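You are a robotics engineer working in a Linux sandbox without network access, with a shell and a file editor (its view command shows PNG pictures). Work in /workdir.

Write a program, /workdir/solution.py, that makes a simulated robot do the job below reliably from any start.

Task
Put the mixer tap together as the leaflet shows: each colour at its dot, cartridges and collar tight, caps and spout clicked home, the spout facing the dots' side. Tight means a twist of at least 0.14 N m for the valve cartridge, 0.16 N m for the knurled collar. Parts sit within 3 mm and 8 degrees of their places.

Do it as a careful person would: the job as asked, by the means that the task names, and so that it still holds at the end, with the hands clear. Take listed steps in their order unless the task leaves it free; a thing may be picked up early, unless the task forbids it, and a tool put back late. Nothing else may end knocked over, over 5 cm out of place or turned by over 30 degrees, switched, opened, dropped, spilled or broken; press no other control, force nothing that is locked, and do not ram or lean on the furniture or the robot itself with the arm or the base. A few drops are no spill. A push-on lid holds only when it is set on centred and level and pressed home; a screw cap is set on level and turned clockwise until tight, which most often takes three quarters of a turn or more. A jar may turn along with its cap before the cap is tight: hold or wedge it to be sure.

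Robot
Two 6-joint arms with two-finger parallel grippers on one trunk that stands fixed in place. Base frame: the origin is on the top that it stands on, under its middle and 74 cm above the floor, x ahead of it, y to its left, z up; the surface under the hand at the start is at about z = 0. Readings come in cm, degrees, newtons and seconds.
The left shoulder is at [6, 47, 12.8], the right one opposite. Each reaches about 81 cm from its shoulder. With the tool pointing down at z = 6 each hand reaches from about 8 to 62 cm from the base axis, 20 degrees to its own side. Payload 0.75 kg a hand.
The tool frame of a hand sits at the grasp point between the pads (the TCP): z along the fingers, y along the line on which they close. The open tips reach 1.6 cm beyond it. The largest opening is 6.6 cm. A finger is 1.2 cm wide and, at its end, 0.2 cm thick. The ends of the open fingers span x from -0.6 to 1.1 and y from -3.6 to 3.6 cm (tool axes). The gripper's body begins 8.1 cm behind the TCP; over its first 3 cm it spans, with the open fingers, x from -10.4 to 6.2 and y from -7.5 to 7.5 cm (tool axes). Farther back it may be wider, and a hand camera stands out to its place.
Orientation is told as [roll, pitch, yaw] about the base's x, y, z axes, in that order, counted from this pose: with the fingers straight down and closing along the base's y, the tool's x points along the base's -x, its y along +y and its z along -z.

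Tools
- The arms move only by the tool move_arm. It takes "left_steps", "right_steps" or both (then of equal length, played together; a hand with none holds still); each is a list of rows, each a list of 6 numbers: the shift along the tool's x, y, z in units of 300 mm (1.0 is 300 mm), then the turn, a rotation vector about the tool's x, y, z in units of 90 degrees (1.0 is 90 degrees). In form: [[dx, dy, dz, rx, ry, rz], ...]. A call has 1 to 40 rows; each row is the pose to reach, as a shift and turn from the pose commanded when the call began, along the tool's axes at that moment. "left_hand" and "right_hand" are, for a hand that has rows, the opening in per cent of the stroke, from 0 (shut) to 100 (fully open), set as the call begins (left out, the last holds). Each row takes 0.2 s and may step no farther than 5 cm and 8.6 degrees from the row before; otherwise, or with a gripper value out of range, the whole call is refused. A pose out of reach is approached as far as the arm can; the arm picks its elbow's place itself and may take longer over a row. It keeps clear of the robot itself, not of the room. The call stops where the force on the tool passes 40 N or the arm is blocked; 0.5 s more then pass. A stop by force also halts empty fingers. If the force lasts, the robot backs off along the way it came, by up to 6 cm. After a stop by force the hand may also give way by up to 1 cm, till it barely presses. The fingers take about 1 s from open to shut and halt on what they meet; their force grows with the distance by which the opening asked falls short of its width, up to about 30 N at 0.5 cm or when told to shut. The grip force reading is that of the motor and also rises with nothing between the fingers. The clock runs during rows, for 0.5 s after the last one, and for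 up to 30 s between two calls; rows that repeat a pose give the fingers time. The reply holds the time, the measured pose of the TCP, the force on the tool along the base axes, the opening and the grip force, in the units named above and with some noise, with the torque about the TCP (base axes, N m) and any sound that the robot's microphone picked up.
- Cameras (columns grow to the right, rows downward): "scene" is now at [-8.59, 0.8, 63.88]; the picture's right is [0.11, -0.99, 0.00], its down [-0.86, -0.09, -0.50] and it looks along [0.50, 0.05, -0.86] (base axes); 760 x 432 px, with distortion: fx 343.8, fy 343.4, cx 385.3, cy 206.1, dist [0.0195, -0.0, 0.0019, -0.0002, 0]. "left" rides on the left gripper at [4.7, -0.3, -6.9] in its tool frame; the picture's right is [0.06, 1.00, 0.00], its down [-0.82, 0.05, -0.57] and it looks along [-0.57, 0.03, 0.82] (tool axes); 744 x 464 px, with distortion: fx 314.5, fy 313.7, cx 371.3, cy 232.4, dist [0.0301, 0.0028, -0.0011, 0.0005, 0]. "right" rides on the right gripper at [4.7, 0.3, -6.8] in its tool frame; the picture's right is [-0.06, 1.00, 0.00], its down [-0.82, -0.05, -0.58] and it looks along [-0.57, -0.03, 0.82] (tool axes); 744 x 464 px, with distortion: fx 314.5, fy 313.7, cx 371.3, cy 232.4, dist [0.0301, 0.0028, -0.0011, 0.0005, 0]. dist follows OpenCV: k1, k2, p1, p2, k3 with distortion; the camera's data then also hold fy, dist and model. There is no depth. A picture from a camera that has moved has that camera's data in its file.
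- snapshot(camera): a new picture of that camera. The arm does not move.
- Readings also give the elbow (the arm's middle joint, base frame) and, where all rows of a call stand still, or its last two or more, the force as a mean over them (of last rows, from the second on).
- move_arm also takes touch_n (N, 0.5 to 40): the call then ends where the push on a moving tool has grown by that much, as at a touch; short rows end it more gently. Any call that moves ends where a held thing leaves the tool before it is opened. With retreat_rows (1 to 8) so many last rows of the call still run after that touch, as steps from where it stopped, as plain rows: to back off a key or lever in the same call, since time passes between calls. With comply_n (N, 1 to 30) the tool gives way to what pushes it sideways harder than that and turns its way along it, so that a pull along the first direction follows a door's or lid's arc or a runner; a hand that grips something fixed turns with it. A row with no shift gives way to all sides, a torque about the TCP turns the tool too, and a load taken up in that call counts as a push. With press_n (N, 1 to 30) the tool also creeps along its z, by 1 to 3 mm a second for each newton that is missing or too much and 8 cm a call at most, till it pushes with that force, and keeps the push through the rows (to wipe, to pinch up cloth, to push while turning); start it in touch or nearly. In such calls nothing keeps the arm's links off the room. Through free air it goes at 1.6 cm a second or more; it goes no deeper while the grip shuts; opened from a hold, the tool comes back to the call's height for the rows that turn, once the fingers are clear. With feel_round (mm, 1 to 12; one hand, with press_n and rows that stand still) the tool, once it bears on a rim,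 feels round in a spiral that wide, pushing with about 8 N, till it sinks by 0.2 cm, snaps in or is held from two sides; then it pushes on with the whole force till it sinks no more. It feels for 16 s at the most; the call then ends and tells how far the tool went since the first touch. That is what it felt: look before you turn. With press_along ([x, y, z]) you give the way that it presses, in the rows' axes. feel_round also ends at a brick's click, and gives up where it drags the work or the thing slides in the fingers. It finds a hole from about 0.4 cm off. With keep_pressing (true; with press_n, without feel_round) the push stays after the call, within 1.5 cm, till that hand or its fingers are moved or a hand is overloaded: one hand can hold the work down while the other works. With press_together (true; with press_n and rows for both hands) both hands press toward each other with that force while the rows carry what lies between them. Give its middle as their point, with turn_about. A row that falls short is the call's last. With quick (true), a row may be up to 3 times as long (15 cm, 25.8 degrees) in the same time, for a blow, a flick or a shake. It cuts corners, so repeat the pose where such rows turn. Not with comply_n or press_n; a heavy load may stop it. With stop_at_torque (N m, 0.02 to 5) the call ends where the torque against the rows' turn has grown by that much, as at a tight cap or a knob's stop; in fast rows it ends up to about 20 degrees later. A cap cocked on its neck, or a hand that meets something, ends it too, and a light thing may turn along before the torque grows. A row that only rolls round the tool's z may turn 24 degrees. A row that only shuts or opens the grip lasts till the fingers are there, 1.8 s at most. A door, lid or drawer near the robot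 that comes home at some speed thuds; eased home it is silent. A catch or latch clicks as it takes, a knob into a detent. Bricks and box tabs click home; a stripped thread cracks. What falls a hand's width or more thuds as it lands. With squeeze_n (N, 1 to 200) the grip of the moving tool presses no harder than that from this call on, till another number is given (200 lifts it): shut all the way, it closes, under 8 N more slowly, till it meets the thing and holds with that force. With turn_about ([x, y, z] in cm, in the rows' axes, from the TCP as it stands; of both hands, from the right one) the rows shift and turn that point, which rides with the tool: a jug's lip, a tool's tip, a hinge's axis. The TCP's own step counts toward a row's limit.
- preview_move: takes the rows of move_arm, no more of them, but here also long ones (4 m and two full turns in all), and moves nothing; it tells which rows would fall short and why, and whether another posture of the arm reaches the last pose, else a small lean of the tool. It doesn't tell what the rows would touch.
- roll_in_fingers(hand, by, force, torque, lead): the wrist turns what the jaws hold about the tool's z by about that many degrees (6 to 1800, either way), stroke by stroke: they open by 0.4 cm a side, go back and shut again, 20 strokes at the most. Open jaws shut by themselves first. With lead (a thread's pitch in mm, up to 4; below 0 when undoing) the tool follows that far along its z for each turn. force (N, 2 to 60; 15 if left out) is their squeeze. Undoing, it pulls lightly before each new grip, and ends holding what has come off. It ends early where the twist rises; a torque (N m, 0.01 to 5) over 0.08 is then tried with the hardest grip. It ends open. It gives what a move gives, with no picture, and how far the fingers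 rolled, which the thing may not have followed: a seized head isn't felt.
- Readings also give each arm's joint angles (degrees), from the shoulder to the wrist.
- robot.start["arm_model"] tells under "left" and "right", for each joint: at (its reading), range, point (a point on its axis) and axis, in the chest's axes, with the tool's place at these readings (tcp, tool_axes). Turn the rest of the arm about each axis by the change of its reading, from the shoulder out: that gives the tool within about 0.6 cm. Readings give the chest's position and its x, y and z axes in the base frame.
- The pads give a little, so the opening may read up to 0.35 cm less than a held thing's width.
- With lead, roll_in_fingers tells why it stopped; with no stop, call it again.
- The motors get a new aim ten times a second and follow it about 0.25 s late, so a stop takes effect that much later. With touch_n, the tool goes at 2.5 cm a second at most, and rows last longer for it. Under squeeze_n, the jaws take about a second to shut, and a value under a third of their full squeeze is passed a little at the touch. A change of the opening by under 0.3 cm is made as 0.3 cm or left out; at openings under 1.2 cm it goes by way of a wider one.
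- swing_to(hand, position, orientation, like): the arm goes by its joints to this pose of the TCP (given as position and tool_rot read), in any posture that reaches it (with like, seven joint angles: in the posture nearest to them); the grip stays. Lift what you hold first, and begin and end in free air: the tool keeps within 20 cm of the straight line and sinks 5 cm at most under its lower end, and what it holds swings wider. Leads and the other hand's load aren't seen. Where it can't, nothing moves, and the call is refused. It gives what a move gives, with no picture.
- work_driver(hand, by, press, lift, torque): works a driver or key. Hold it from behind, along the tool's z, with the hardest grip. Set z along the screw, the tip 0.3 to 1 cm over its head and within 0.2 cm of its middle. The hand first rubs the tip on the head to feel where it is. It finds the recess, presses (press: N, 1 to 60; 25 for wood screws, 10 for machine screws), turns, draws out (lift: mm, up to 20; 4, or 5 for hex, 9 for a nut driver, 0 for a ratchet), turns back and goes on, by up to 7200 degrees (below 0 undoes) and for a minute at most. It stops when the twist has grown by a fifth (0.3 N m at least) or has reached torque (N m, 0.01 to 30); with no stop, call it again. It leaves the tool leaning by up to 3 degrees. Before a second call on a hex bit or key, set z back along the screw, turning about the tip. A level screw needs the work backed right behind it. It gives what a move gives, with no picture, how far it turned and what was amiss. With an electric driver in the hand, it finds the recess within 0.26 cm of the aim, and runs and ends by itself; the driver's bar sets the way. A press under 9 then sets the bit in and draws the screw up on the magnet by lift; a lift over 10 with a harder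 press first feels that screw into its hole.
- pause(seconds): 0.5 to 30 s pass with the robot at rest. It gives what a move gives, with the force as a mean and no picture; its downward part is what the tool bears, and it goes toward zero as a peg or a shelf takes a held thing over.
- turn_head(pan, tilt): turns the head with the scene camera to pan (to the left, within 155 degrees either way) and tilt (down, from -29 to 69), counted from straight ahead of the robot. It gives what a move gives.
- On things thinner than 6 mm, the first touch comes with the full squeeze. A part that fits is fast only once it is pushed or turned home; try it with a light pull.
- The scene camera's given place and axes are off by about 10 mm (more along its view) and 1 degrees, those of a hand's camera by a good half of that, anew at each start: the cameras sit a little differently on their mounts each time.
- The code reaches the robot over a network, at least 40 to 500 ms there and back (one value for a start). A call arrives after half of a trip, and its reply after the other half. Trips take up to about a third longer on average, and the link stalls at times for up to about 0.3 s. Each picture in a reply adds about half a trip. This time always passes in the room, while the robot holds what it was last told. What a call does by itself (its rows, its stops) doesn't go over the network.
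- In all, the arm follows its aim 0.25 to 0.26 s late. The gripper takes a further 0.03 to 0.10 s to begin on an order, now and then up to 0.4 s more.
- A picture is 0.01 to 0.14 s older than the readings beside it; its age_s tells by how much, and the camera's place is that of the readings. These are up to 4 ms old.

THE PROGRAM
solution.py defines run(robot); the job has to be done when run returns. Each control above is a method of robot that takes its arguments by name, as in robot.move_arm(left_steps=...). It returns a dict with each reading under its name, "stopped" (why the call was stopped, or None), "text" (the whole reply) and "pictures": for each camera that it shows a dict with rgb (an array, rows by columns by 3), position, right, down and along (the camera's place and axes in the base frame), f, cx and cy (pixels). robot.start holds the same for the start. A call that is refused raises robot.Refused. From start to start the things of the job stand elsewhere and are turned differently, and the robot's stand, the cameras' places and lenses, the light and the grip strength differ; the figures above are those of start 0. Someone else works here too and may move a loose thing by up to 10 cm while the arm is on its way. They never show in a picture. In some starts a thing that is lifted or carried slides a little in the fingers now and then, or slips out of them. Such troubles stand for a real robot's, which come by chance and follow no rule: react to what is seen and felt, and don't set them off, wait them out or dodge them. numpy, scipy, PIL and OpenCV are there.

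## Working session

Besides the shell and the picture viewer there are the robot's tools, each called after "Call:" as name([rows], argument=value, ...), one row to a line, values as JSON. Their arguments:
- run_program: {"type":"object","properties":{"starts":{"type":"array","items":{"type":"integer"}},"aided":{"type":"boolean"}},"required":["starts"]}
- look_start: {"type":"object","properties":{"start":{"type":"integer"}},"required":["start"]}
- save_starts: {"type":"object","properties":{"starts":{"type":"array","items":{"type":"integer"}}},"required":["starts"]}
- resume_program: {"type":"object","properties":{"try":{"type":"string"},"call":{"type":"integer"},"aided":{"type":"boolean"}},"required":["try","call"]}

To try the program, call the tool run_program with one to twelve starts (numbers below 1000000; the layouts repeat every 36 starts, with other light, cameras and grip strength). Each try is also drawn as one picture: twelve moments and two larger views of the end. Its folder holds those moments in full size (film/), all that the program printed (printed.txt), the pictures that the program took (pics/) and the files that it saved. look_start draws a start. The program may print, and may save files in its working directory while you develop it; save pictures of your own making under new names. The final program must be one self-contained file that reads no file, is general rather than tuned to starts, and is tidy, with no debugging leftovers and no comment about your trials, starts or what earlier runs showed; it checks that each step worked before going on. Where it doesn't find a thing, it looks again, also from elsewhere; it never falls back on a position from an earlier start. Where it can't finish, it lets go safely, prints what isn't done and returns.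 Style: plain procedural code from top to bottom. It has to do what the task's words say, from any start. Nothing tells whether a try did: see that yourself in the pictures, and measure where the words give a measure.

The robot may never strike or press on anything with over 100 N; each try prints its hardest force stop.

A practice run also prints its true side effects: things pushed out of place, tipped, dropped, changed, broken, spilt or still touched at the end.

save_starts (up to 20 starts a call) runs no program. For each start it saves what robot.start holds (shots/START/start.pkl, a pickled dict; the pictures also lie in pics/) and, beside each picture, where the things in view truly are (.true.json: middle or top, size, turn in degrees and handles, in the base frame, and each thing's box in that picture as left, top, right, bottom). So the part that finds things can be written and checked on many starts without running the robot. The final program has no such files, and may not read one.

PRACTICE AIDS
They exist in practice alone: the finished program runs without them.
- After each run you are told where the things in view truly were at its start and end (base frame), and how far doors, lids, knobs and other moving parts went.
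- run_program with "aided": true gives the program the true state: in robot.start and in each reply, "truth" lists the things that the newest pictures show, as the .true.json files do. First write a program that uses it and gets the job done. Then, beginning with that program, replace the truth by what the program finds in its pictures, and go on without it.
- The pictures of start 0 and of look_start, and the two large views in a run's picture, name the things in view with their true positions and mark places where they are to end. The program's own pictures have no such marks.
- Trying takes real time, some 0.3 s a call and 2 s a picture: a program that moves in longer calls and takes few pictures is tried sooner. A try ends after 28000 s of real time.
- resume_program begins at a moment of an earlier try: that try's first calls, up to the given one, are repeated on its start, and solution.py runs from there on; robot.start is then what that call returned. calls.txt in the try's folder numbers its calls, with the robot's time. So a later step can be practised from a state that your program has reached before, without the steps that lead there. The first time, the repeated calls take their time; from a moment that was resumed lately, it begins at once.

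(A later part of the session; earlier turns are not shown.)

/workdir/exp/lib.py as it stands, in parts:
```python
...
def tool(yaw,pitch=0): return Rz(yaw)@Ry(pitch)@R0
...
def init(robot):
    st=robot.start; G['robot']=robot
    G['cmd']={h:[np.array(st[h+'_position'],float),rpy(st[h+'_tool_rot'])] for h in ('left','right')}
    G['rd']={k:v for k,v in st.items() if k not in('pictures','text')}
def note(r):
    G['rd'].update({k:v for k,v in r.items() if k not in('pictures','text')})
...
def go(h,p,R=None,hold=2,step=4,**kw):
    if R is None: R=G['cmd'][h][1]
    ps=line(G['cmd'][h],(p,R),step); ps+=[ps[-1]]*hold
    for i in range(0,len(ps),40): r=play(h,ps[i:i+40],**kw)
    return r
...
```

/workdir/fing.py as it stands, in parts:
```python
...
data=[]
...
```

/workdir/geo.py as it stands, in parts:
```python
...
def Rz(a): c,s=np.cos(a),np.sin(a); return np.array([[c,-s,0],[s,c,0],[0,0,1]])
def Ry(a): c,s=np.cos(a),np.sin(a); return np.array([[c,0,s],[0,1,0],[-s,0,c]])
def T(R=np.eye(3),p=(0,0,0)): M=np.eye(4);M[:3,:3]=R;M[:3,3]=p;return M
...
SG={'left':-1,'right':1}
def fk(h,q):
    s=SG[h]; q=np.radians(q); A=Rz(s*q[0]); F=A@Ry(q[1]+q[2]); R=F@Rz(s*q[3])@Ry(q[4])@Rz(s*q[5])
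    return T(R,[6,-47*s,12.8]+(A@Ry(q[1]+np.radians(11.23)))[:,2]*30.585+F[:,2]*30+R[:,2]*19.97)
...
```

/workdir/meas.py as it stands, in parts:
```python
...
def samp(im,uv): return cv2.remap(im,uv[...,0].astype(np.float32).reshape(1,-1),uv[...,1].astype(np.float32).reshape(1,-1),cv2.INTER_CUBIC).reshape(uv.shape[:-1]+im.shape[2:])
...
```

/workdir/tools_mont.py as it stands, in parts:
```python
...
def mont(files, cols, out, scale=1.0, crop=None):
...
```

View /workdir/tmp/m2.png

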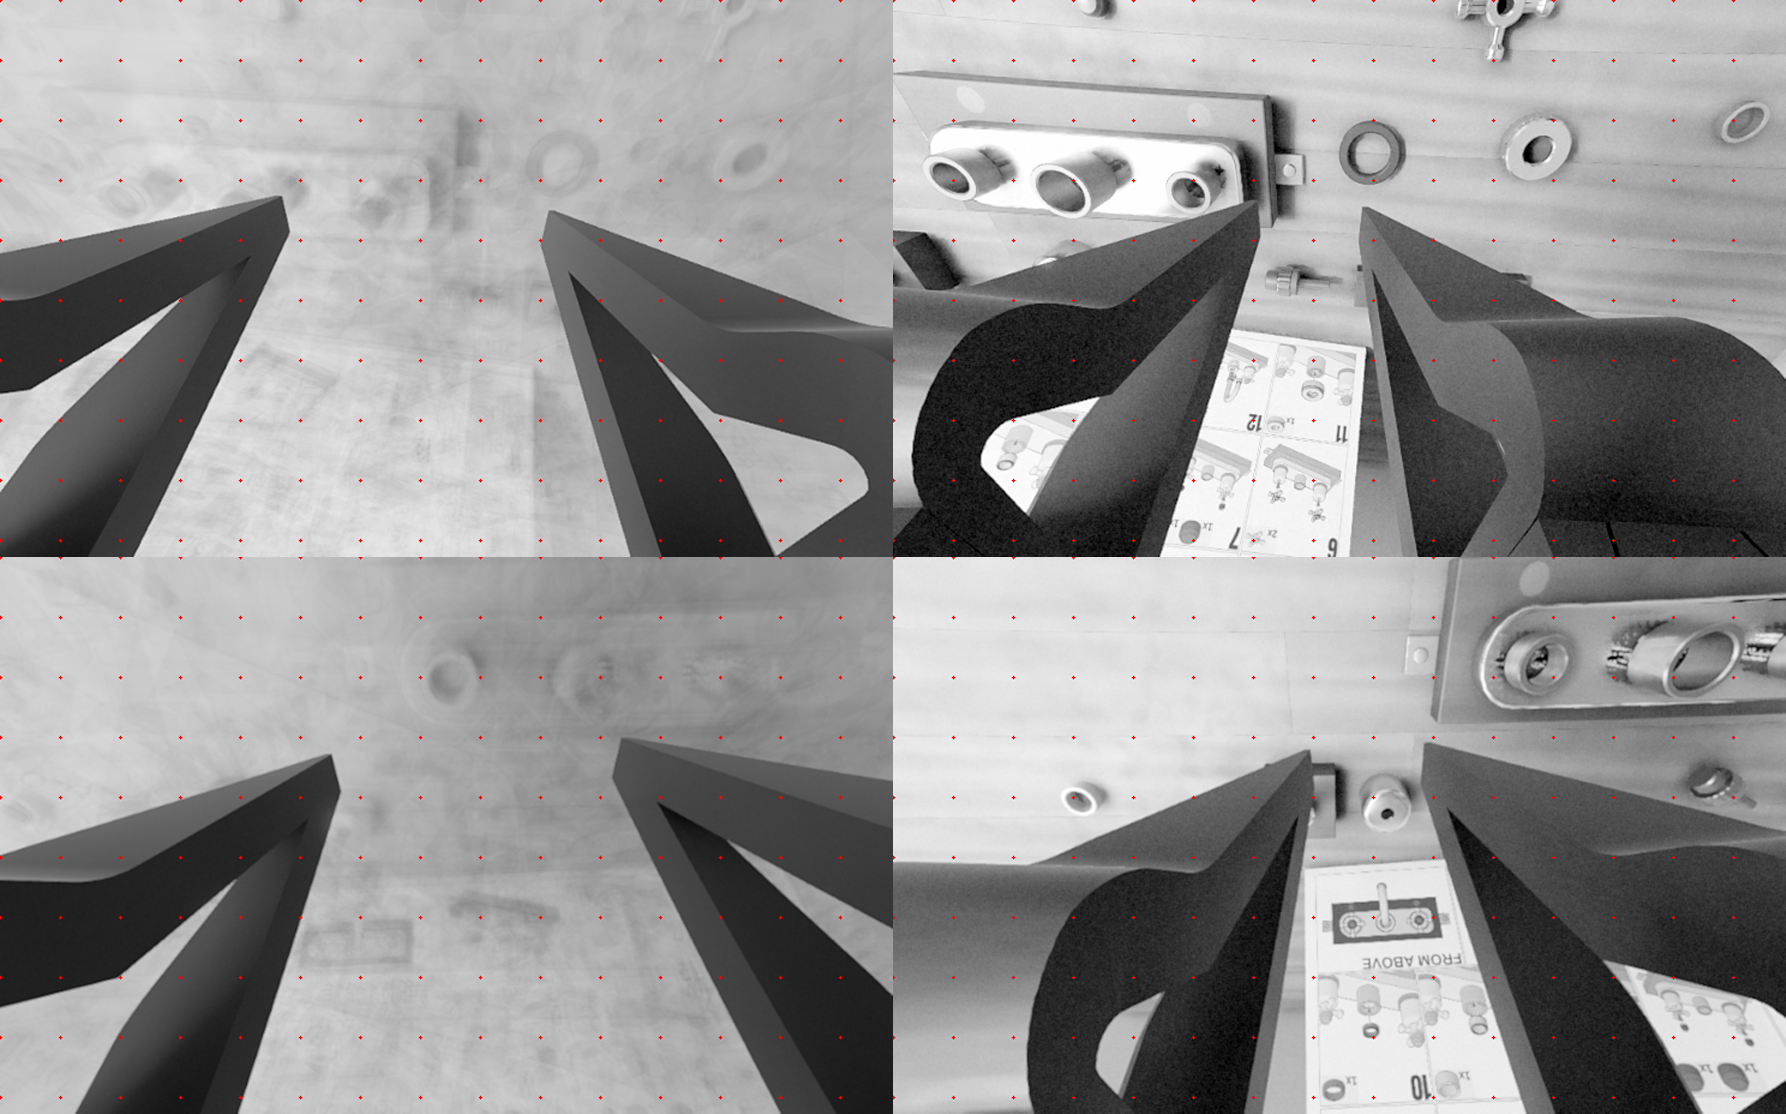

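```bash
cd /workdir && cat > fing2.py <<'E'
from fing import *
for d,(s,h) in zip(data,[(s,h) for s in (0,1,7) for h in SG]):
    D=pickle.load(open(f'runs/006_start{s}/cal.pkl','rb')); l=[l for l in D['log'] if l['cam']==h][0]; d['M0']=l['M']; d['name']=(s,h)
# per finger: outer edge (2 pts), tip edge (2 pts), inner far edge (2 pts); y is outward from the pad plane
g0=np.array([[.9,.2,1.6],[2.0,1.7,-1.6],[.9,0,1.6],[-.15,0,1.6],[-.15,0,1.6],[-1.2,.3,-1.6]]); g0=np.array([g0,g0])
def pts(g,w):
    out=[];tan=[]
    for f,s in enumerate((-1,1)):
        m=np.array([1,s,1]); o=np.array([0,s*w/2,0])
        for e,(lo,hi,n) in enumerate(((.06,1,16),(.2,.85,8),(.06,1,16))):
            a,b=g[f,2*e]*m+o,g[f,2*e+1]*m+o; t=np.linspace(lo,hi,n)[:,None]; out.append(a+(b-a)*t); tan.append(np.tile((b-a)*s*(-1 if e==0 else 1),(n,1)))
    return np.concatenate(out),np.concatenate(tan)
def cam(d,x): return TW([0,0,0,0,0,x[6]])@TW(x[:6])@d['M']
def search(d,im,Tc,P,Tn,rng):
    uv=pj(d['pic'],Tc,P); t=pj(d['pic'],Tc,P+Tn*1e-3)-uv; t/=np.linalg.norm(t,axis=1)[:,None]; n=np.c_[t[:,1],-t[:,0]]
    o=np.arange(-rng,rng+.01,.25); S=samp(cv2.GaussianBlur(im,(0,0),1.0),uv[:,None]+o[None,:,None]*n[:,None])
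    G=-np.gradient(np.exp(S),axis=1); G=cv2.GaussianBlur(G,(9,1),2); k=G[:,1:-1].argmax(1)+1; i=np.arange(len(k)); a,b,c=G[i,k-1],G[i,k],G[i,k+1]
    off=o[k]+.25*np.clip(.5*(a-c)/(a-2*b+c-1e-9),-1,1)
    return uv+off[:,None]*n,n,b
g=g0.copy(); X=np.zeros((6,7))
for d,x in zip(data,X):
    Rr=d['M0'][:3,:3]@d['M'][:3,:3].T; x[6]=Rot.from_matrix(Rr).as_rotvec(degrees=True)[2]
for rng in (30,20,12,8,5,3,3):
    obs=[]
    for k,d in enumerate(data):
        for im,w in d['ims'][:(1 if rng>25 else 3 if rng>4 else 4)]:
            P,Tn=pts(g,w); q,n,b=search(d,im,cam(d,X[k]),P,Tn,rng); ok=(b>.5)&(q[:,0]>2)&(q[:,0]<741)&(q[:,1]<461); obs.append((k,w,q,n,ok))
    def f(v):
        G=v[:36].reshape(2,6,3); Y=v[36:].reshape(6,7); r=[((G-g0)/np.array([1,1,1.])).ravel()*.3,(G[:,:,2]-g0[:,:,2])[:,[1,5]].ravel()*100,(G[:,2,:]-G[:,0,:])[:,[0,2]].ravel()*30,(G[:,3]-G[:,4]).ravel()*100,(Y/[.05,.05,.05,.1,.1,.1,10]).ravel()]
        for k,w,q,n,ok in obs: r.append((((pj(data[k]['pic'],cam(data[k],Y[k]),pts(G,w)[0])-q)*n).sum(1)*ok))
        return np.concatenate(r)
    s=least_squares(f,np.r_[g.ravel(),X.ravel()],loss='cauchy',f_scale=max(rng/6,.5),max_nfev=15); g=s.x[:36].reshape(2,6,3); X=s.x[36:].reshape(6,7)
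    print(rng,np.median(abs(s.fun[100:])))
np.set_printoptions(precision=3)
print(g);print(X)
for k,d in enumerate(data):
    E=np.linalg.inv(d['M0'])@cam(d,X[k]); print(d['name'],E[:3,3],Rot.from_matrix(E[:3,:3]).as_rotvec(degrees=True))
pickle.dump((g,X),open('tmp/fing.pkl','wb'))
ims=[]
for k in (0,3):
  d=data[k]
  for im,w in d['ims'][:4:2]:
    im=cv2.cvtColor(np.clip((im-3.3)*110,0,255).astype(np.uint8),cv2.COLOR_GRAY2BGR)
    for u in pj(d['pic'],cam(d,X[k]),pts(g,w)[0]): cv2.circle(im,(int(u[0]*16),int(u[1]*16)),16,(0,0,255),-1,cv2.LINE_AA,4)
    ims.append(im)
mont(ims,2,'tmp/m2.png',1.2)
E
time python fing2.py
```

```text
30 0.12600322095827368
20 0.11975233385488912
12 0.11328782412323782
8 0.1041648343180346
5 0.10231953387404513
3 0.1129771329925901
3 0.11256535714240005
[[[ 0.837  0.176  1.672]
  [ 1.485  1.621 -1.6  ]
  [ 0.837 -0.062  1.672]
  [-0.136 -0.071  1.664]
  [-0.136 -0.069  1.664]
  [-1.338  0.264 -1.6  ]]

 [[ 0.909  0.135  1.681]
  [ 1.554  1.624 -1.6  ]
  [ 0.909  0.046  1.681]
  [-0.101  0.037  1.657]
  [-0.101  0.035  1.657]
  [-1.298  0.382 -1.6  ]]]
[[-0.001  0.15  -0.006 -0.02   0.003 -0.    -2.158]
 [-0.041  0.082  0.02   0.008 -0.068 -0.    -1.007]
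 [ 0.124 -0.005 -0.026  0.003 -0.005 -0.    -2.136]
 [ 0.109 -0.012  0.023  0.085  0.037  0.     3.682]
 [-0.078  0.041 -0.006 -0.009  0.004 -0.    -3.122]
 [ 0.01  -0.076 -0.001  0.017 -0.004 -0.    -3.782]]
(0, 'left') [ 0.928  0.123 -0.296] [-0.524 -0.145  0.093]
(0, 'right') [ 0.434 -0.27   1.967] [ 0.215  0.213 -0.13 ]
(1, 'left') [ 0.61  -0.    -0.073] [ 0.151 -0.069 -0.239]
(1, 'right') [-0.629  0.181  0.393] [-0.735 -0.144 -0.58 ]
(7, 'left') [ 0.479 -0.466  0.597] [-0.55   0.21   0.108]
(7, 'right') [-0.126 -0.319  0.818] [-0.009  0.039 -0.003]
real	0m19.329s
user	0m22.860s
sys	0m0.927s
```

View /workdir/tmp/m2.png

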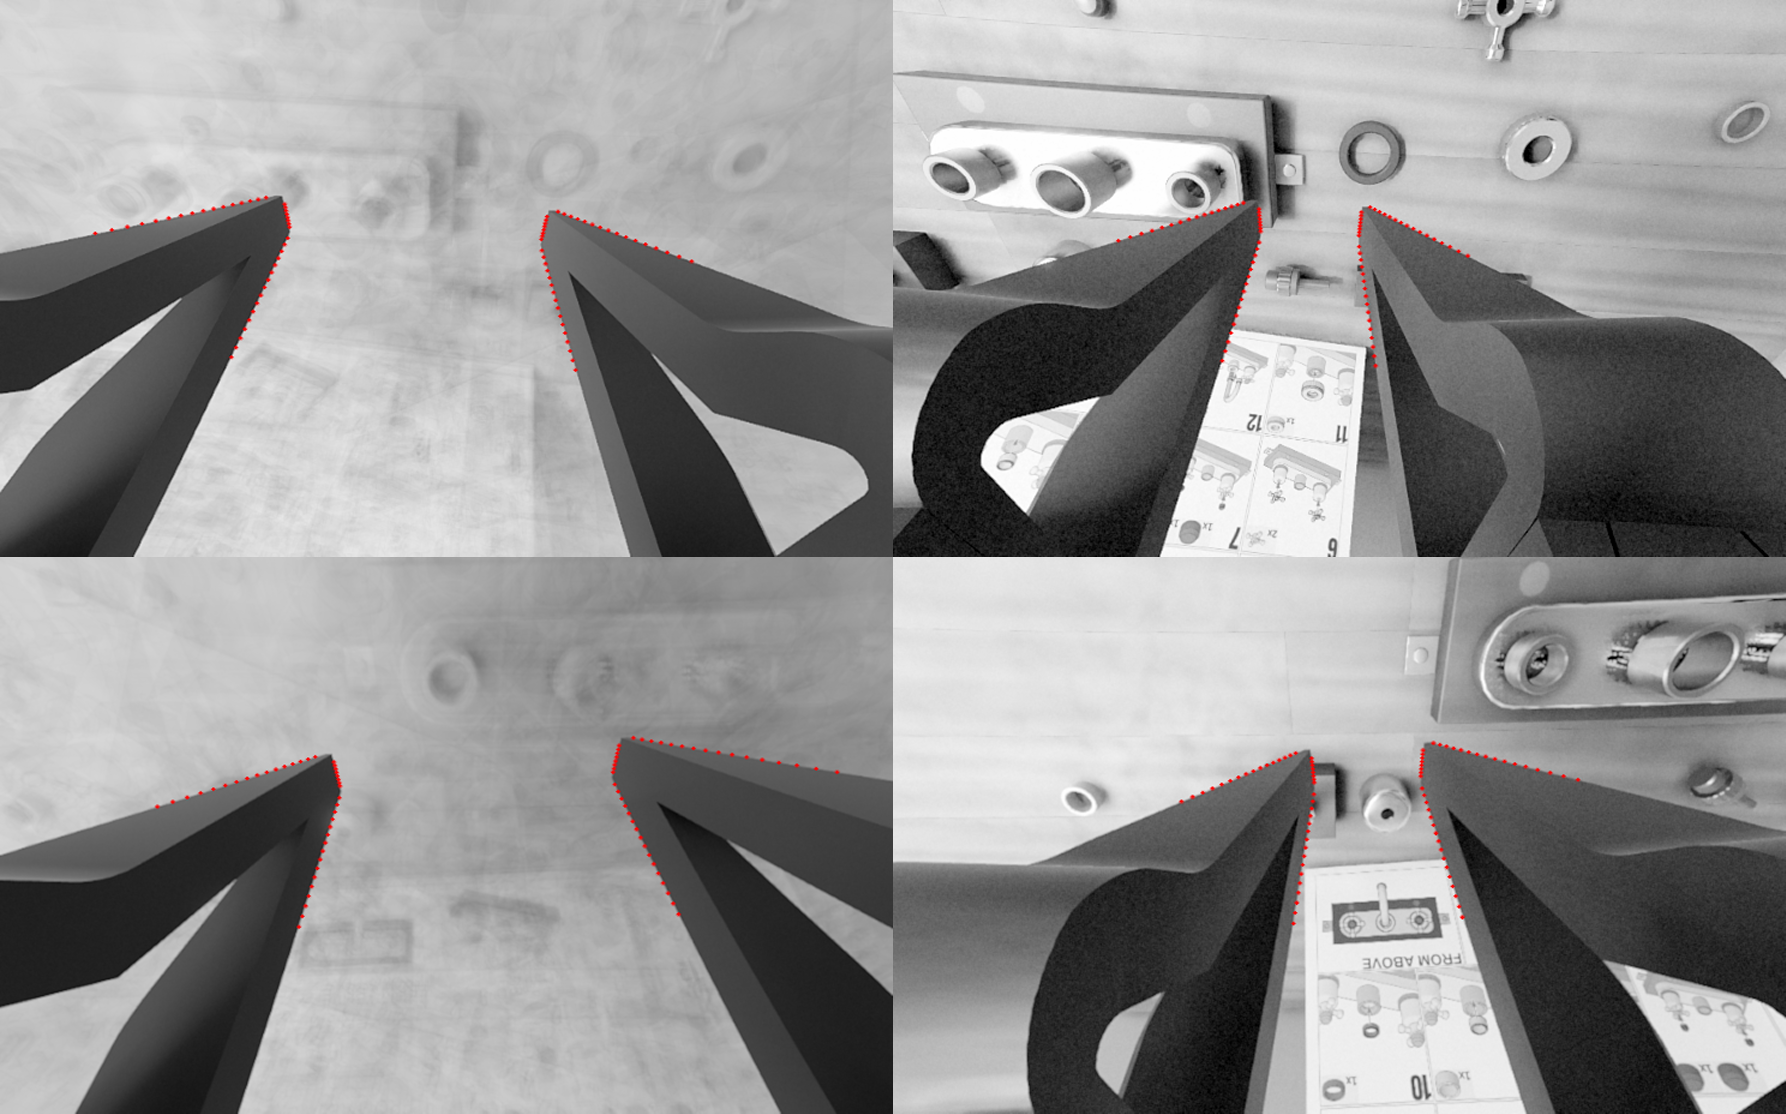

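```bash
cd /workdir && cat > t2.py <<'E'
from geo import *
def ik(h,Tt):
    s=SG[h]; R=Tt[:3,:3]; W=Tt[:3,3]-19.97*R[:,2]-[6,-47*s,12.8]; az=np.arctan2(W[1],W[0]); r=np.hypot(W[0],W[1])
    e=np.arccos((r*r+W[2]**2-30.585**2-900)/(60*30.585)); a=np.arctan2(r,W[2])-np.arctan2(30*np.sin(e),30.585+30*np.cos(e))
    M=(Rz(az)@Ry(a+e)).T@R
    return np.degrees([s*az,a,e,s*np.arctan2(M[1,2],M[0,2]),np.arccos(M[2,2]),s*np.arctan2(M[2,1],-M[2,0])])+[0,-11.23,11.23,0,0,0]
def jac(h,q):
    A=fk(h,q); J=[]
    for k in range(6):
        B=fk(h,q+np.eye(6)[k]*1e-3); J.append(np.r_[(B[:3,3]-A[:3,3])/100,Rot.from_matrix(B[:3,:3]@A[:3,:3].T).as_rotvec()]/np.radians(1e-3))
    return np.array(J).T
if __name__=='__main__':
 for s in (0,1,7):
  D=pickle.load(open(f'runs/006_start{s}/cal.pkl','rb'))
  print(D['log'][3]['pic']['position'],D['log'][3]['pic']['right'])
  for h in SG:
    L=[l for l in D['log'] if l['cam']==h]; dq=[];tau=[];err=[];dr=[];prev=None
    for l in L:
        q=ik(h,l['Tt']); err.append(q-np.array(l['rd'][h+'_joint angles'])[[0,1,3,4,5,6]]); qc=ik(h,T(l['cmd'][h][1],l['cmd'][h][0]))
        dq.append(qc-q); tau.append(jac(h,q).T@np.r_[l['rd'][h+'_ft_force'],l['rd'][h+'_wrist_torque']])
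    dq=np.array(dq);tau=np.array(tau)
    print(s,h,'ikerr',np.abs(err).max(0))
    print('   K',np.array([np.polyfit(np.radians(dq[:,k]),tau[:,k],1) for k in range(6)]).T.ravel(), [round(np.corrcoef(dq[:,k],tau[:,k])[0,1],2) for k in range(6)])
    print('   lo',np.percentile(dq,10,axis=0),'hi',np.percentile(dq,90,axis=0))
    if s==0 and h=='left': print(dq)
E
python t2.py
```

```text
[25.19 19.67 28.9 ] [-0.06  1.   -0.  ]
0 left ikerr [0.07 0.08 0.12 0.19 0.14 0.28]
   K [ -15.86   12.78 -198.81   -1.68   73.57   -1.3     0.12    0.29    0.44    0.02    0.42   -0.01] [np.float64(-0.15), np.float64(0.23), np.float64(-0.81), np.float64(-0.11), np.float64(0.37), np.float64(-0.35)]
   lo [-0.17 -0.91 -0.39 -0.22 -0.55 -0.37] hi [0.05 0.33 0.49 0.27 0.15 0.27]
[[ 0.16  0.39 -0.27 -0.22 -0.17  0.06]
 [ 0.05  0.28 -0.19 -0.06  0.12 -0.15]
 [-0.01  0.23 -0.04 -0.07 -0.11 -0.2 ]
 [-0.    0.24 -0.03 -0.13 -0.05 -0.2 ]
 [ 0.01  0.22 -0.   -0.13 -0.07 -0.19]
 [-0.06  0.46 -0.38 -0.01 -0.58 -0.15]
 [-0.07  0.35 -0.24  0.   -0.1  -0.37]
 [-0.05  0.22 -0.13  0.04 -0.18 -0.45]
 [-0.08  0.17 -0.06  0.11 -0.2   0.02]
 [-0.12  0.31 -0.25  0.1   0.13 -0.2 ]
 [ 0.05 -0.86  0.45  0.12 -0.54 -0.11]
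 [-0.14  0.13 -0.08  0.22 -0.01 -0.37]
 [-0.1   0.11  0.   -0.01 -0.21  0.11]
 [-0.04 -0.03  0.22 -0.08 -0.25 -0.02]
 [-0.03 -0.06  0.25 -0.02 -0.29 -0.13]
 [-0.02 -0.1   0.25 -0.01 -0.25  0.38]
 [-0.16  0.06  0.13  0.16 -0.06 -0.17]
 [-0.03 -0.9   0.23  0.18 -0.4  -0.1 ]
 [-0.43 -0.62  0.34  1.89 -0.66 -1.86]
 [-0.02  0.29 -0.41  0.03  0.25  0.28]
 [-0.02 -0.06  0.24  0.07 -0.3  -0.32]
 [-0.08 -1.37  0.59  0.38 -0.58  0.27]
 [-0.11 -0.79 -0.18  0.27  0.1   0.13]
 [-0.25 -1.09  0.6   0.21 -0.19 -0.42]
 [-0.1  -0.43  0.36  0.05 -0.06  0.09]
 [-0.19 -0.44 -0.63 -0.01  0.41  0.11]
 [-0.1  -0.26  0.18 -0.1   0.08  0.14]
 [-0.09  0.3  -0.56 -0.23  0.32 -0.22]
 [-0.06 -0.63 -0.34 -0.31  0.04  0.03]
 [ 0.24  0.12 -0.31 -0.55 -0.4   0.01]
 [ 0.23  0.07 -0.17 -0.34 -0.19  0.37]
 [-0.03 -0.66  0.21  0.   -0.05 -0.33]
 [-0.16  0.33 -0.39  0.22  0.1   0.13]
 [-0.03  0.27 -0.27  0.22  0.04  0.25]
 [-0.1  -0.93  0.49  0.23 -0.38 -0.01]
 [-0.06 -0.93  0.51  0.23 -0.4   0.33]
 [-0.14  0.41 -0.36  0.22 -0.01 -0.15]
 [-0.13  0.21  0.72  0.27 -0.62 -0.14]
 [-0.18 -0.18 -0.65  0.27  0.29 -0.1 ]]
0 right ikerr [0.1  0.14 0.33 0.13 0.18 0.19]
 ** On entry to DLASCL parameter number  4 had an illegal value
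 ** On entry to DLASCL parameter number  4 had an illegal value
 ** On entry to DLASCL parameter number  4 had an illegal value
 ** On entry to DLASCL parameter number  4 had an illegal value
 ** On entry to DLASCL parameter number  5 had an illegal value
 ** On entry to DLASCL parameter number  4 had an illegal value/workdir/t2.py:4: RuntimeWarning: invalid value encountered in arccos
  e=np.arccos((r*r+W[2]**2-30.585**2-900)/(60*30.585)); a=np.arctan2(r,W[2])-np.arctan2(30*np.sin(e),30.585+30*np.cos(e))
Traceback (most recent call last):
  File "/workdir/t2.py", line 23, in <module>
    print('   K',np.array([np.polyfit(np.radians(dq[:,k]),tau[:,k],1) for k in range(6)]).T.ravel(), [round(np.corrcoef(dq[:,k],tau[:,k])[0,1],2) for k in range(6)])
                           ~~~~~~~~~~^^^^^^^^^^^^^^^^^^^^^^^^^^^^^^^^
numpy.linalg.LinAlgError: SVD did not converge in Linear Least Squares
```

```bash
cd /workdir && python - <<'E'
import pickle
D=pickle.load(open('runs/006_start0/log.pkl','rb')); l=D['log'][8]
print({k:v for k,v in l['pic'].items() if k!='rgb'}); print(l['rd'])
print(D['start']['arm_model']['left']); print(D['start']['text'][:1500])
E
cat > exp/e8.py <<'E'
def run(robot):
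    init(robot)
    h='left'; OUT=[]
    p=np.array([30,20,14.]); note(robot.swing_to(hand=h,position=list(p),orientation=[0,0,0])); G['cmd'][h]=[p,tool(0)]
    def rec(tag,r): OUT.append((tag,G['cmd'][h][0].copy(),G['cmd'][h][1].copy(),{k:v for k,v in r.items() if k not in('pictures','text')}))
    for k in range(3): r=robot.pause(seconds=2); rec('pause',r)
    for ax in (2,0,1):
        for s,n in ((-1,8),(1,8),(-1,4)):
            for k in range(n):
                p=p+np.eye(3)[ax]*s*.2; r=go(h,p,hold=1); rec('step%d'%ax,r)
        for k in range(2): r=robot.pause(seconds=2); rec('pause',r)
    for step in (.2,.5,1,3):
        for s in (1,-1):
            p=p+[0,0,3*s]; r=go(h,p,hold=1,step=step); rec('z%g'%step,r)
            r=go(h,p,hold=2); rec('hold',r)
    pickle.dump(OUT,open('log.pkl','wb'))
E
cat exp/lib.py exp/e8.py > solution.py
```

```text
{'position': array([28.8 , 18.57, 26.86]), 'right': array([ 0.9711,  0.2386, -0.0021]), 'down': array([ 0.1967, -0.7958,  0.5728]), 'along': array([ 0.1349, -0.5566, -0.8197]), 'f': 314.5, 'cx': 371.3, 'cy': 232.4, 'fy': 313.7, 'dist': array([ 0.0301,  0.0028, -0.0011,  0.0005,  0.    ]), 'model': 'radial', 'age_s': 0.026}
{'stopped': None, 'time_s': 31.6, 'left_position': [29.9, 14.1, 20.09], 'left_tool_rot': [0.0, 0.1, -79.6], 'left_ft_force': [-2.6, 2.4, -1.2], 'left_wrist_torque': [0.0, -0.02, 0.01], 'left_gripper_width': 6.6, 'left_grip_force': 0.0, 'left_joint angles': [54.0, 9.3, 0.0, 83.3, 0.0, 87.5, -25.7], 'left_elbow': [12.31, 38.3, 41.4], 'right_position': [20.01, -45.01, 27.92], 'right_tool_rot': [1.0, -0.3, -0.2], 'right_ft_force': [1.2, 0.5, 0.3], 'right_wrist_torque': [-0.05, -0.03, -0.03], 'right_gripper_width': 6.6, 'right_grip_force': 0.0, 'right_joint angles': [6.8, -40.2, 0.0, 114.1, 1.0, 105.7, 7.2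], 'right_elbow': [-8.7, -48.69, 39.59], 'chest position': [-0.01, 0.01, 12.8], 'chest axes': [[1.0, 0.0, 0.0], [0.0, 1.0, 0.0], [0.0, 0.0, 1.0]], 'head pan, tilt': [6.2, 59.7], 'truth': [{'name': 'seat seal', 'centre': [18.2, 21.3, 0.4], 'size': [1.8, 1.8, 0.8], 'yaw': 157.0, 'tilt': 0, 'foot_top_z': [0.0, 0.8]}, {'name': 'base ring', 'centre': [32.9, 22.3, 0.4], 'size': [4.6, 4.6, 0.8], 'yaw': 90.0, 'tilt': 0, 'foot_top_z': [0.0, 0.8]}, {'name': 'valve shroud', 'centre': [44.1, -3.7, 1.7], 'size': [4.0, 4.0, 3.4], 'yaw': -103.0, 'tilt': 0, 'foot_top_z': [0.0, 3.4]}, {'name': 'cross handle', 'centre': [23.8, 29.4, 0.8], 'size': [5.7, 5.7, 1.6], 'yaw': 92.0, 'tilt': 0, 'foot_top_z': [0.0, 1.6]}, {'name': 'seat seal', 'centre': [26.8, -14.3, 0.4], 'size': [1.8, 1.8, 0.8], 'yaw': -156.0, 'tilt': 0, 'foot_top_z': [0.0, 0.8]}, {'name': 'base ring', 'centre': [16.7, -35.6, 0.4], 'size': [4.6, 4.6, 0.8], 'yaw': -61.0, 'tilt': 0, 'foot_top_z': [0.0, 0.8]}, {'name': 'valve shroud', 'centre': [13.2, -2.5, 1.7], 'size': [4.0, 4.0, 3.4], 'yaw': 75.0, 'tilt': 0, 'foot_top_z': [0.0, 3.4]}, {'name': 'cross handle', 'centre': [11.0, -12.7, 0.8], 'size': [5.7, 5.7, 1.6], 'yaw': 168.0, 'tilt': 0, 'foot_top_z': [0.0, 1.6]}, {'name': 'flow strainer', 'centre': [13.9, 18.3, 0.4], 'size': [2.5, 2.5, 0.8], 'yaw': -99.0, 'tilt': 0, 'foot_top_z': [0.0, 0.8]}, {'name': 'spout bush', 'centre': [48.9, -38.7, 0.7], 'size': [2.5, 2.5, 1.4], 'yaw': -160.0, 'tilt': 0, 'foot_top_z': [0.0, 1.4]}, {'name': 'spout seal', 'centre': [29.9, 47.1, 0.4], 'size': [2.5, 2.5, 0.8], 'yaw': -31.0, 'tilt': 0, 'foot_top_z': [0.0, 0.8]}, {'name': 'valve cartridge', 'centre': [44.5, 16.8, 1.4], 'size': [2.7, 2.7, 5.8], 'yaw': 87.0, 'tilt': 90, 'foot_top_z': [0.0, 2.7]}, {'name': 'index cap', 'centre': [34.5, -28.8, 0.6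], 'size': [1.8, 1.8, 1.2], 'yaw': -41.0, 'tilt': 0, 'foot_top_z': [0.0, 1.2]}, {'name': 'valve cartridge', 'centre': [52.7, 33.7, 1.4], 'size': [2.7, 2.7, 5.8], 'yaw': -101.0, 'tilt': 90, 'foot_top_z': [0.0, 2.7]}, {'name': 'index cap', 'centre': [24.6, 4.2, 0.6], 'size': [1.8, 1.8, 1.2], 'yaw': -70.0, 'tilt': 0, 'foot_top_z': [0.0, 1.2]}, {'name': 'knurled collar', 'centre': [31.9, 33.9, 0.9], 'size': [4.4, 4.4, 1.8], 'yaw': -108.0, 'tilt': 0, 'foot_top_z': [0.0, 1.8]}], 'arm_model': {'left': {'at': [50.54, 8.72, 0.0, 76.43, 0.02, 95.71, 50.27], 'range': [[-175.0, 175.0], [-104.0, 70.0], [0.0, 0.0], [2.0, 178.0], [-175.0, 175.0], [-105.0, 126.0], [-175.0, 175.0]], 'point': [[6.0, 47.0, -4.8], [6.0, 47.0, 0.0], [6.0, 47.0, 0.0], [12.63, 38.94, 28.75], [25.29, 23.56, 30.45], [31.63, 15.86, 31.29], [31.52, 15.98, 20.82]], 'axis': [[0.0, 0.0, -1.0], [0.7721, 0.6355, 0.0], [0.0, 0.0, 0.0], [0.7721, 0.6355, 0.0], [-0.6332, 0.7693, -0.0847], [0.7721, 0.6355, -0.0004], [0.0097, -0.0112, 0.9999]], 'slides': [False, False, False, False, False, False, False], 'tcp': [31.44, 16.09, 11.32], 'tool_axes': [[-1.0, 0.0039, 0.0089], [0.004, 0.9999, 0.0112], [-0.0089, 0.0112, -0.9999]]}, 'right': {'at': [53.84, 27.58, 0.0, 48.28, 0.01, 105.16, 53.57], 'range': [[-175.0, 175.0], [-104.0, 70.0], [0.0, 0.0], [2.0, 178.0], [-175.0, 175.0], [-105.0, 126.0], [-175.0, 175.0]], 'point': [[6.0, -47.0, -4.8], [6.0, -47.0, 0.0], [6.0, -47.0, 0.0], [17.31, -31.53, 23.84], [28.75, -15.87, 28.73], [34.47, -8.04, 31.17], [34.36, -8.19, 20.7]], 'axis': [[0.0, 0.0, 1.0], [-0.8074, 0.5901, 0.0], [0.0, 0.0, 0.0], [-0.8074, 0.5901, 0.0], [0.5722, 0.7829, 0.2444], [-0.8074, 0.59, 0.0001], [-0.0106, -0.0143, -0.9998]], 'slides': [False, False, False, False, False, False, False], 'tcp': [34.27, -8.32, 11.2], 'tool_axes':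 [[-0.9999, -0.0039, 0.0099], [-0.004, 0.9999, -0.0142], [-0.0098, -0.0143, -0.9999]]}}, 'left_mean force': [-1.72, 2.13, -1.19], 'right_mean force': [1.06, 0.53, 0.62], "right joints allow a turn about the tool's z of": [160.0, -180.0], "left joints allow a turn about the tool's z of": [140.0, -200.0]}
{'at': [50.54, 8.72, 0.0, 76.43, 0.02, 95.71, 50.27], 'range': [[-175.0, 175.0], [-104.0, 70.0], [0.0, 0.0], [2.0, 178.0], [-175.0, 175.0], [-105.0, 126.0], [-175.0, 175.0]], 'point': [[6.0, 47.0, -4.8], [6.0, 47.0, 0.0], [6.0, 47.0, 0.0], [12.63, 38.94, 28.75], [25.29, 23.56, 30.45], [31.63, 15.86, 31.29], [31.52, 15.98, 20.82]], 'axis': [[0.0, 0.0, -1.0], [0.7721, 0.6355, 0.0], [0.0, 0.0, 0.0], [0.7721, 0.6355, 0.0], [-0.6332, 0.7693, -0.0847], [0.7721, 0.6355, -0.0004], [0.0097, -0.0112, 0.9999]], 'slides': [False, False, False, False, False, False, False], 'tcp': [31.44, 16.09, 11.32], 'tool_axes': [[-1.0, 0.0039, 0.0089], [0.004, 0.9999, 0.0112], [-0.0089, 0.0112, -0.9999]]}
time_s: 0.0
left_position: [31.43, 16.1, 24.12]
left_tool_rot: [0.6, 0.5, -0.2]
left_ft_force: [0.3, -0.5, 0.5]
left_wrist_torque: [0.01, -0.01, 0.0]
left_gripper_width: 6.6
left_grip_force: 0.2
left_joint angles: [50.5, 8.7, 0.0, 76.4, 0.0, 95.7, 50.3]
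left_elbow: [12.6, 38.91, 41.59]
right_position: [34.26, -8.3, 23.99]
right_tool_rot: [-0.8, 0.6, 0.2]
right_ft_force: [-0.5, 0.9, -0.4]
right_wrist_torque: [0.02, 0.0, 0.0]
right_gripper_width: 6.6
right_grip_force: 0.0
right_joint angles: [53.8, 27.6, 0.0, 48.3, 0.0, 105.2, 53.6]
right_elbow: [17.31, -31.5, 36.6]
chest position: [-0.01, 0.01, 12.8]
chest axes: [[1.0, 0.0004, 0.0], [-0.0004, 1.0, 0.0], [0.0, 0.0, 1.0]]
head pan, tilt: [6.2, 59.7]
```

Call:
run_program(starts=[0], aided=true)

```text
start 0: the program ran to its end; ended at 134 s after 86 calls; force stops 0; side effects: none; picture: runs/010_start0/film.png
truly, at the start (base frame, cm): seat seal middle [18.2, 21.3, 0.4], turned 157.0 degrees; base ring middle [32.9, 22.3, 0.4], turned 90.0 degrees; valve shroud middle [44.1, -3.7, 1.7], turned -103.0 degrees; cross handle middle [23.8, 29.4, 0.8], turned 92.0 degrees; seat seal middle [26.8, -14.3, 0.4], turned -156.0 degrees; base ring middle [16.7, -35.6, 0.4], turned -61.0 degrees; valve shroud middle [13.2, -2.5, 1.7], turned 75.0 degrees; cross handle middle [11.0, -12.7, 0.8], turned 168.0 degrees; flow strainer middle [13.9, 18.3, 0.4], turned -99.0 degrees; spout bush middle [48.9, -38.7, 0.7], turned -160.0 degrees; spout seal middle [29.9, 47.1, 0.4], turned -31.0 degrees; valve cartridge middle [44.5, 16.8, 1.4], turned 87.0 degrees; index cap middle [34.5, -28.8, 0.6], turned -41.0 degrees; valve cartridge middle [52.7, 33.7, 1.4], turned -101.0 degrees; index cap middle [24.6, 4.2, 0.6], turned -70.0 degrees; knurled collar middle [31.9, 33.9, 0.9], turned -108.0 degrees
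truly, at the end (base frame, cm): seat seal middle [18.2, 21.3, 0.4], turned 157.0 degrees; base ring middle [32.9, 22.3, 0.4], turned 90.0 degrees; valve shroud middle [44.1, -3.7, 1.7], turned -103.0 degrees; cross handle middle [23.8, 29.4, 0.8], turned 92.0 degrees; seat seal middle [26.8, -14.3, 0.4], turned -156.0 degrees; base ring middle [16.7, -35.6, 0.4], turned -61.0 degrees; valve shroud middle [13.2, -2.5, 1.7], turned 75.0 degrees; cross handle middle [11.0, -12.7, 0.8], turned 168.0 degrees; flow strainer middle [13.9, 18.3, 0.4], turned -99.0 degrees; spout bush middle [48.9, -38.7, 0.7], turned -160.0 degrees; spout seal middle [29.9, 47.1, 0.4], turned -31.0 degrees; valve cartridge middle [44.5, 16.8, 1.4], turned 87.0 degrees; index cap middle [34.5, -28.8, 0.6], turned -41.0 degrees; valve cartridge middle [52.7, 33.7, 1.4], turned -101.0 degrees; index cap middle [24.6, 4.2, 0.6], turned -70.0 degrees; knurled collar middle [31.9, 33.9, 0.9], turned -108.0 degrees
```

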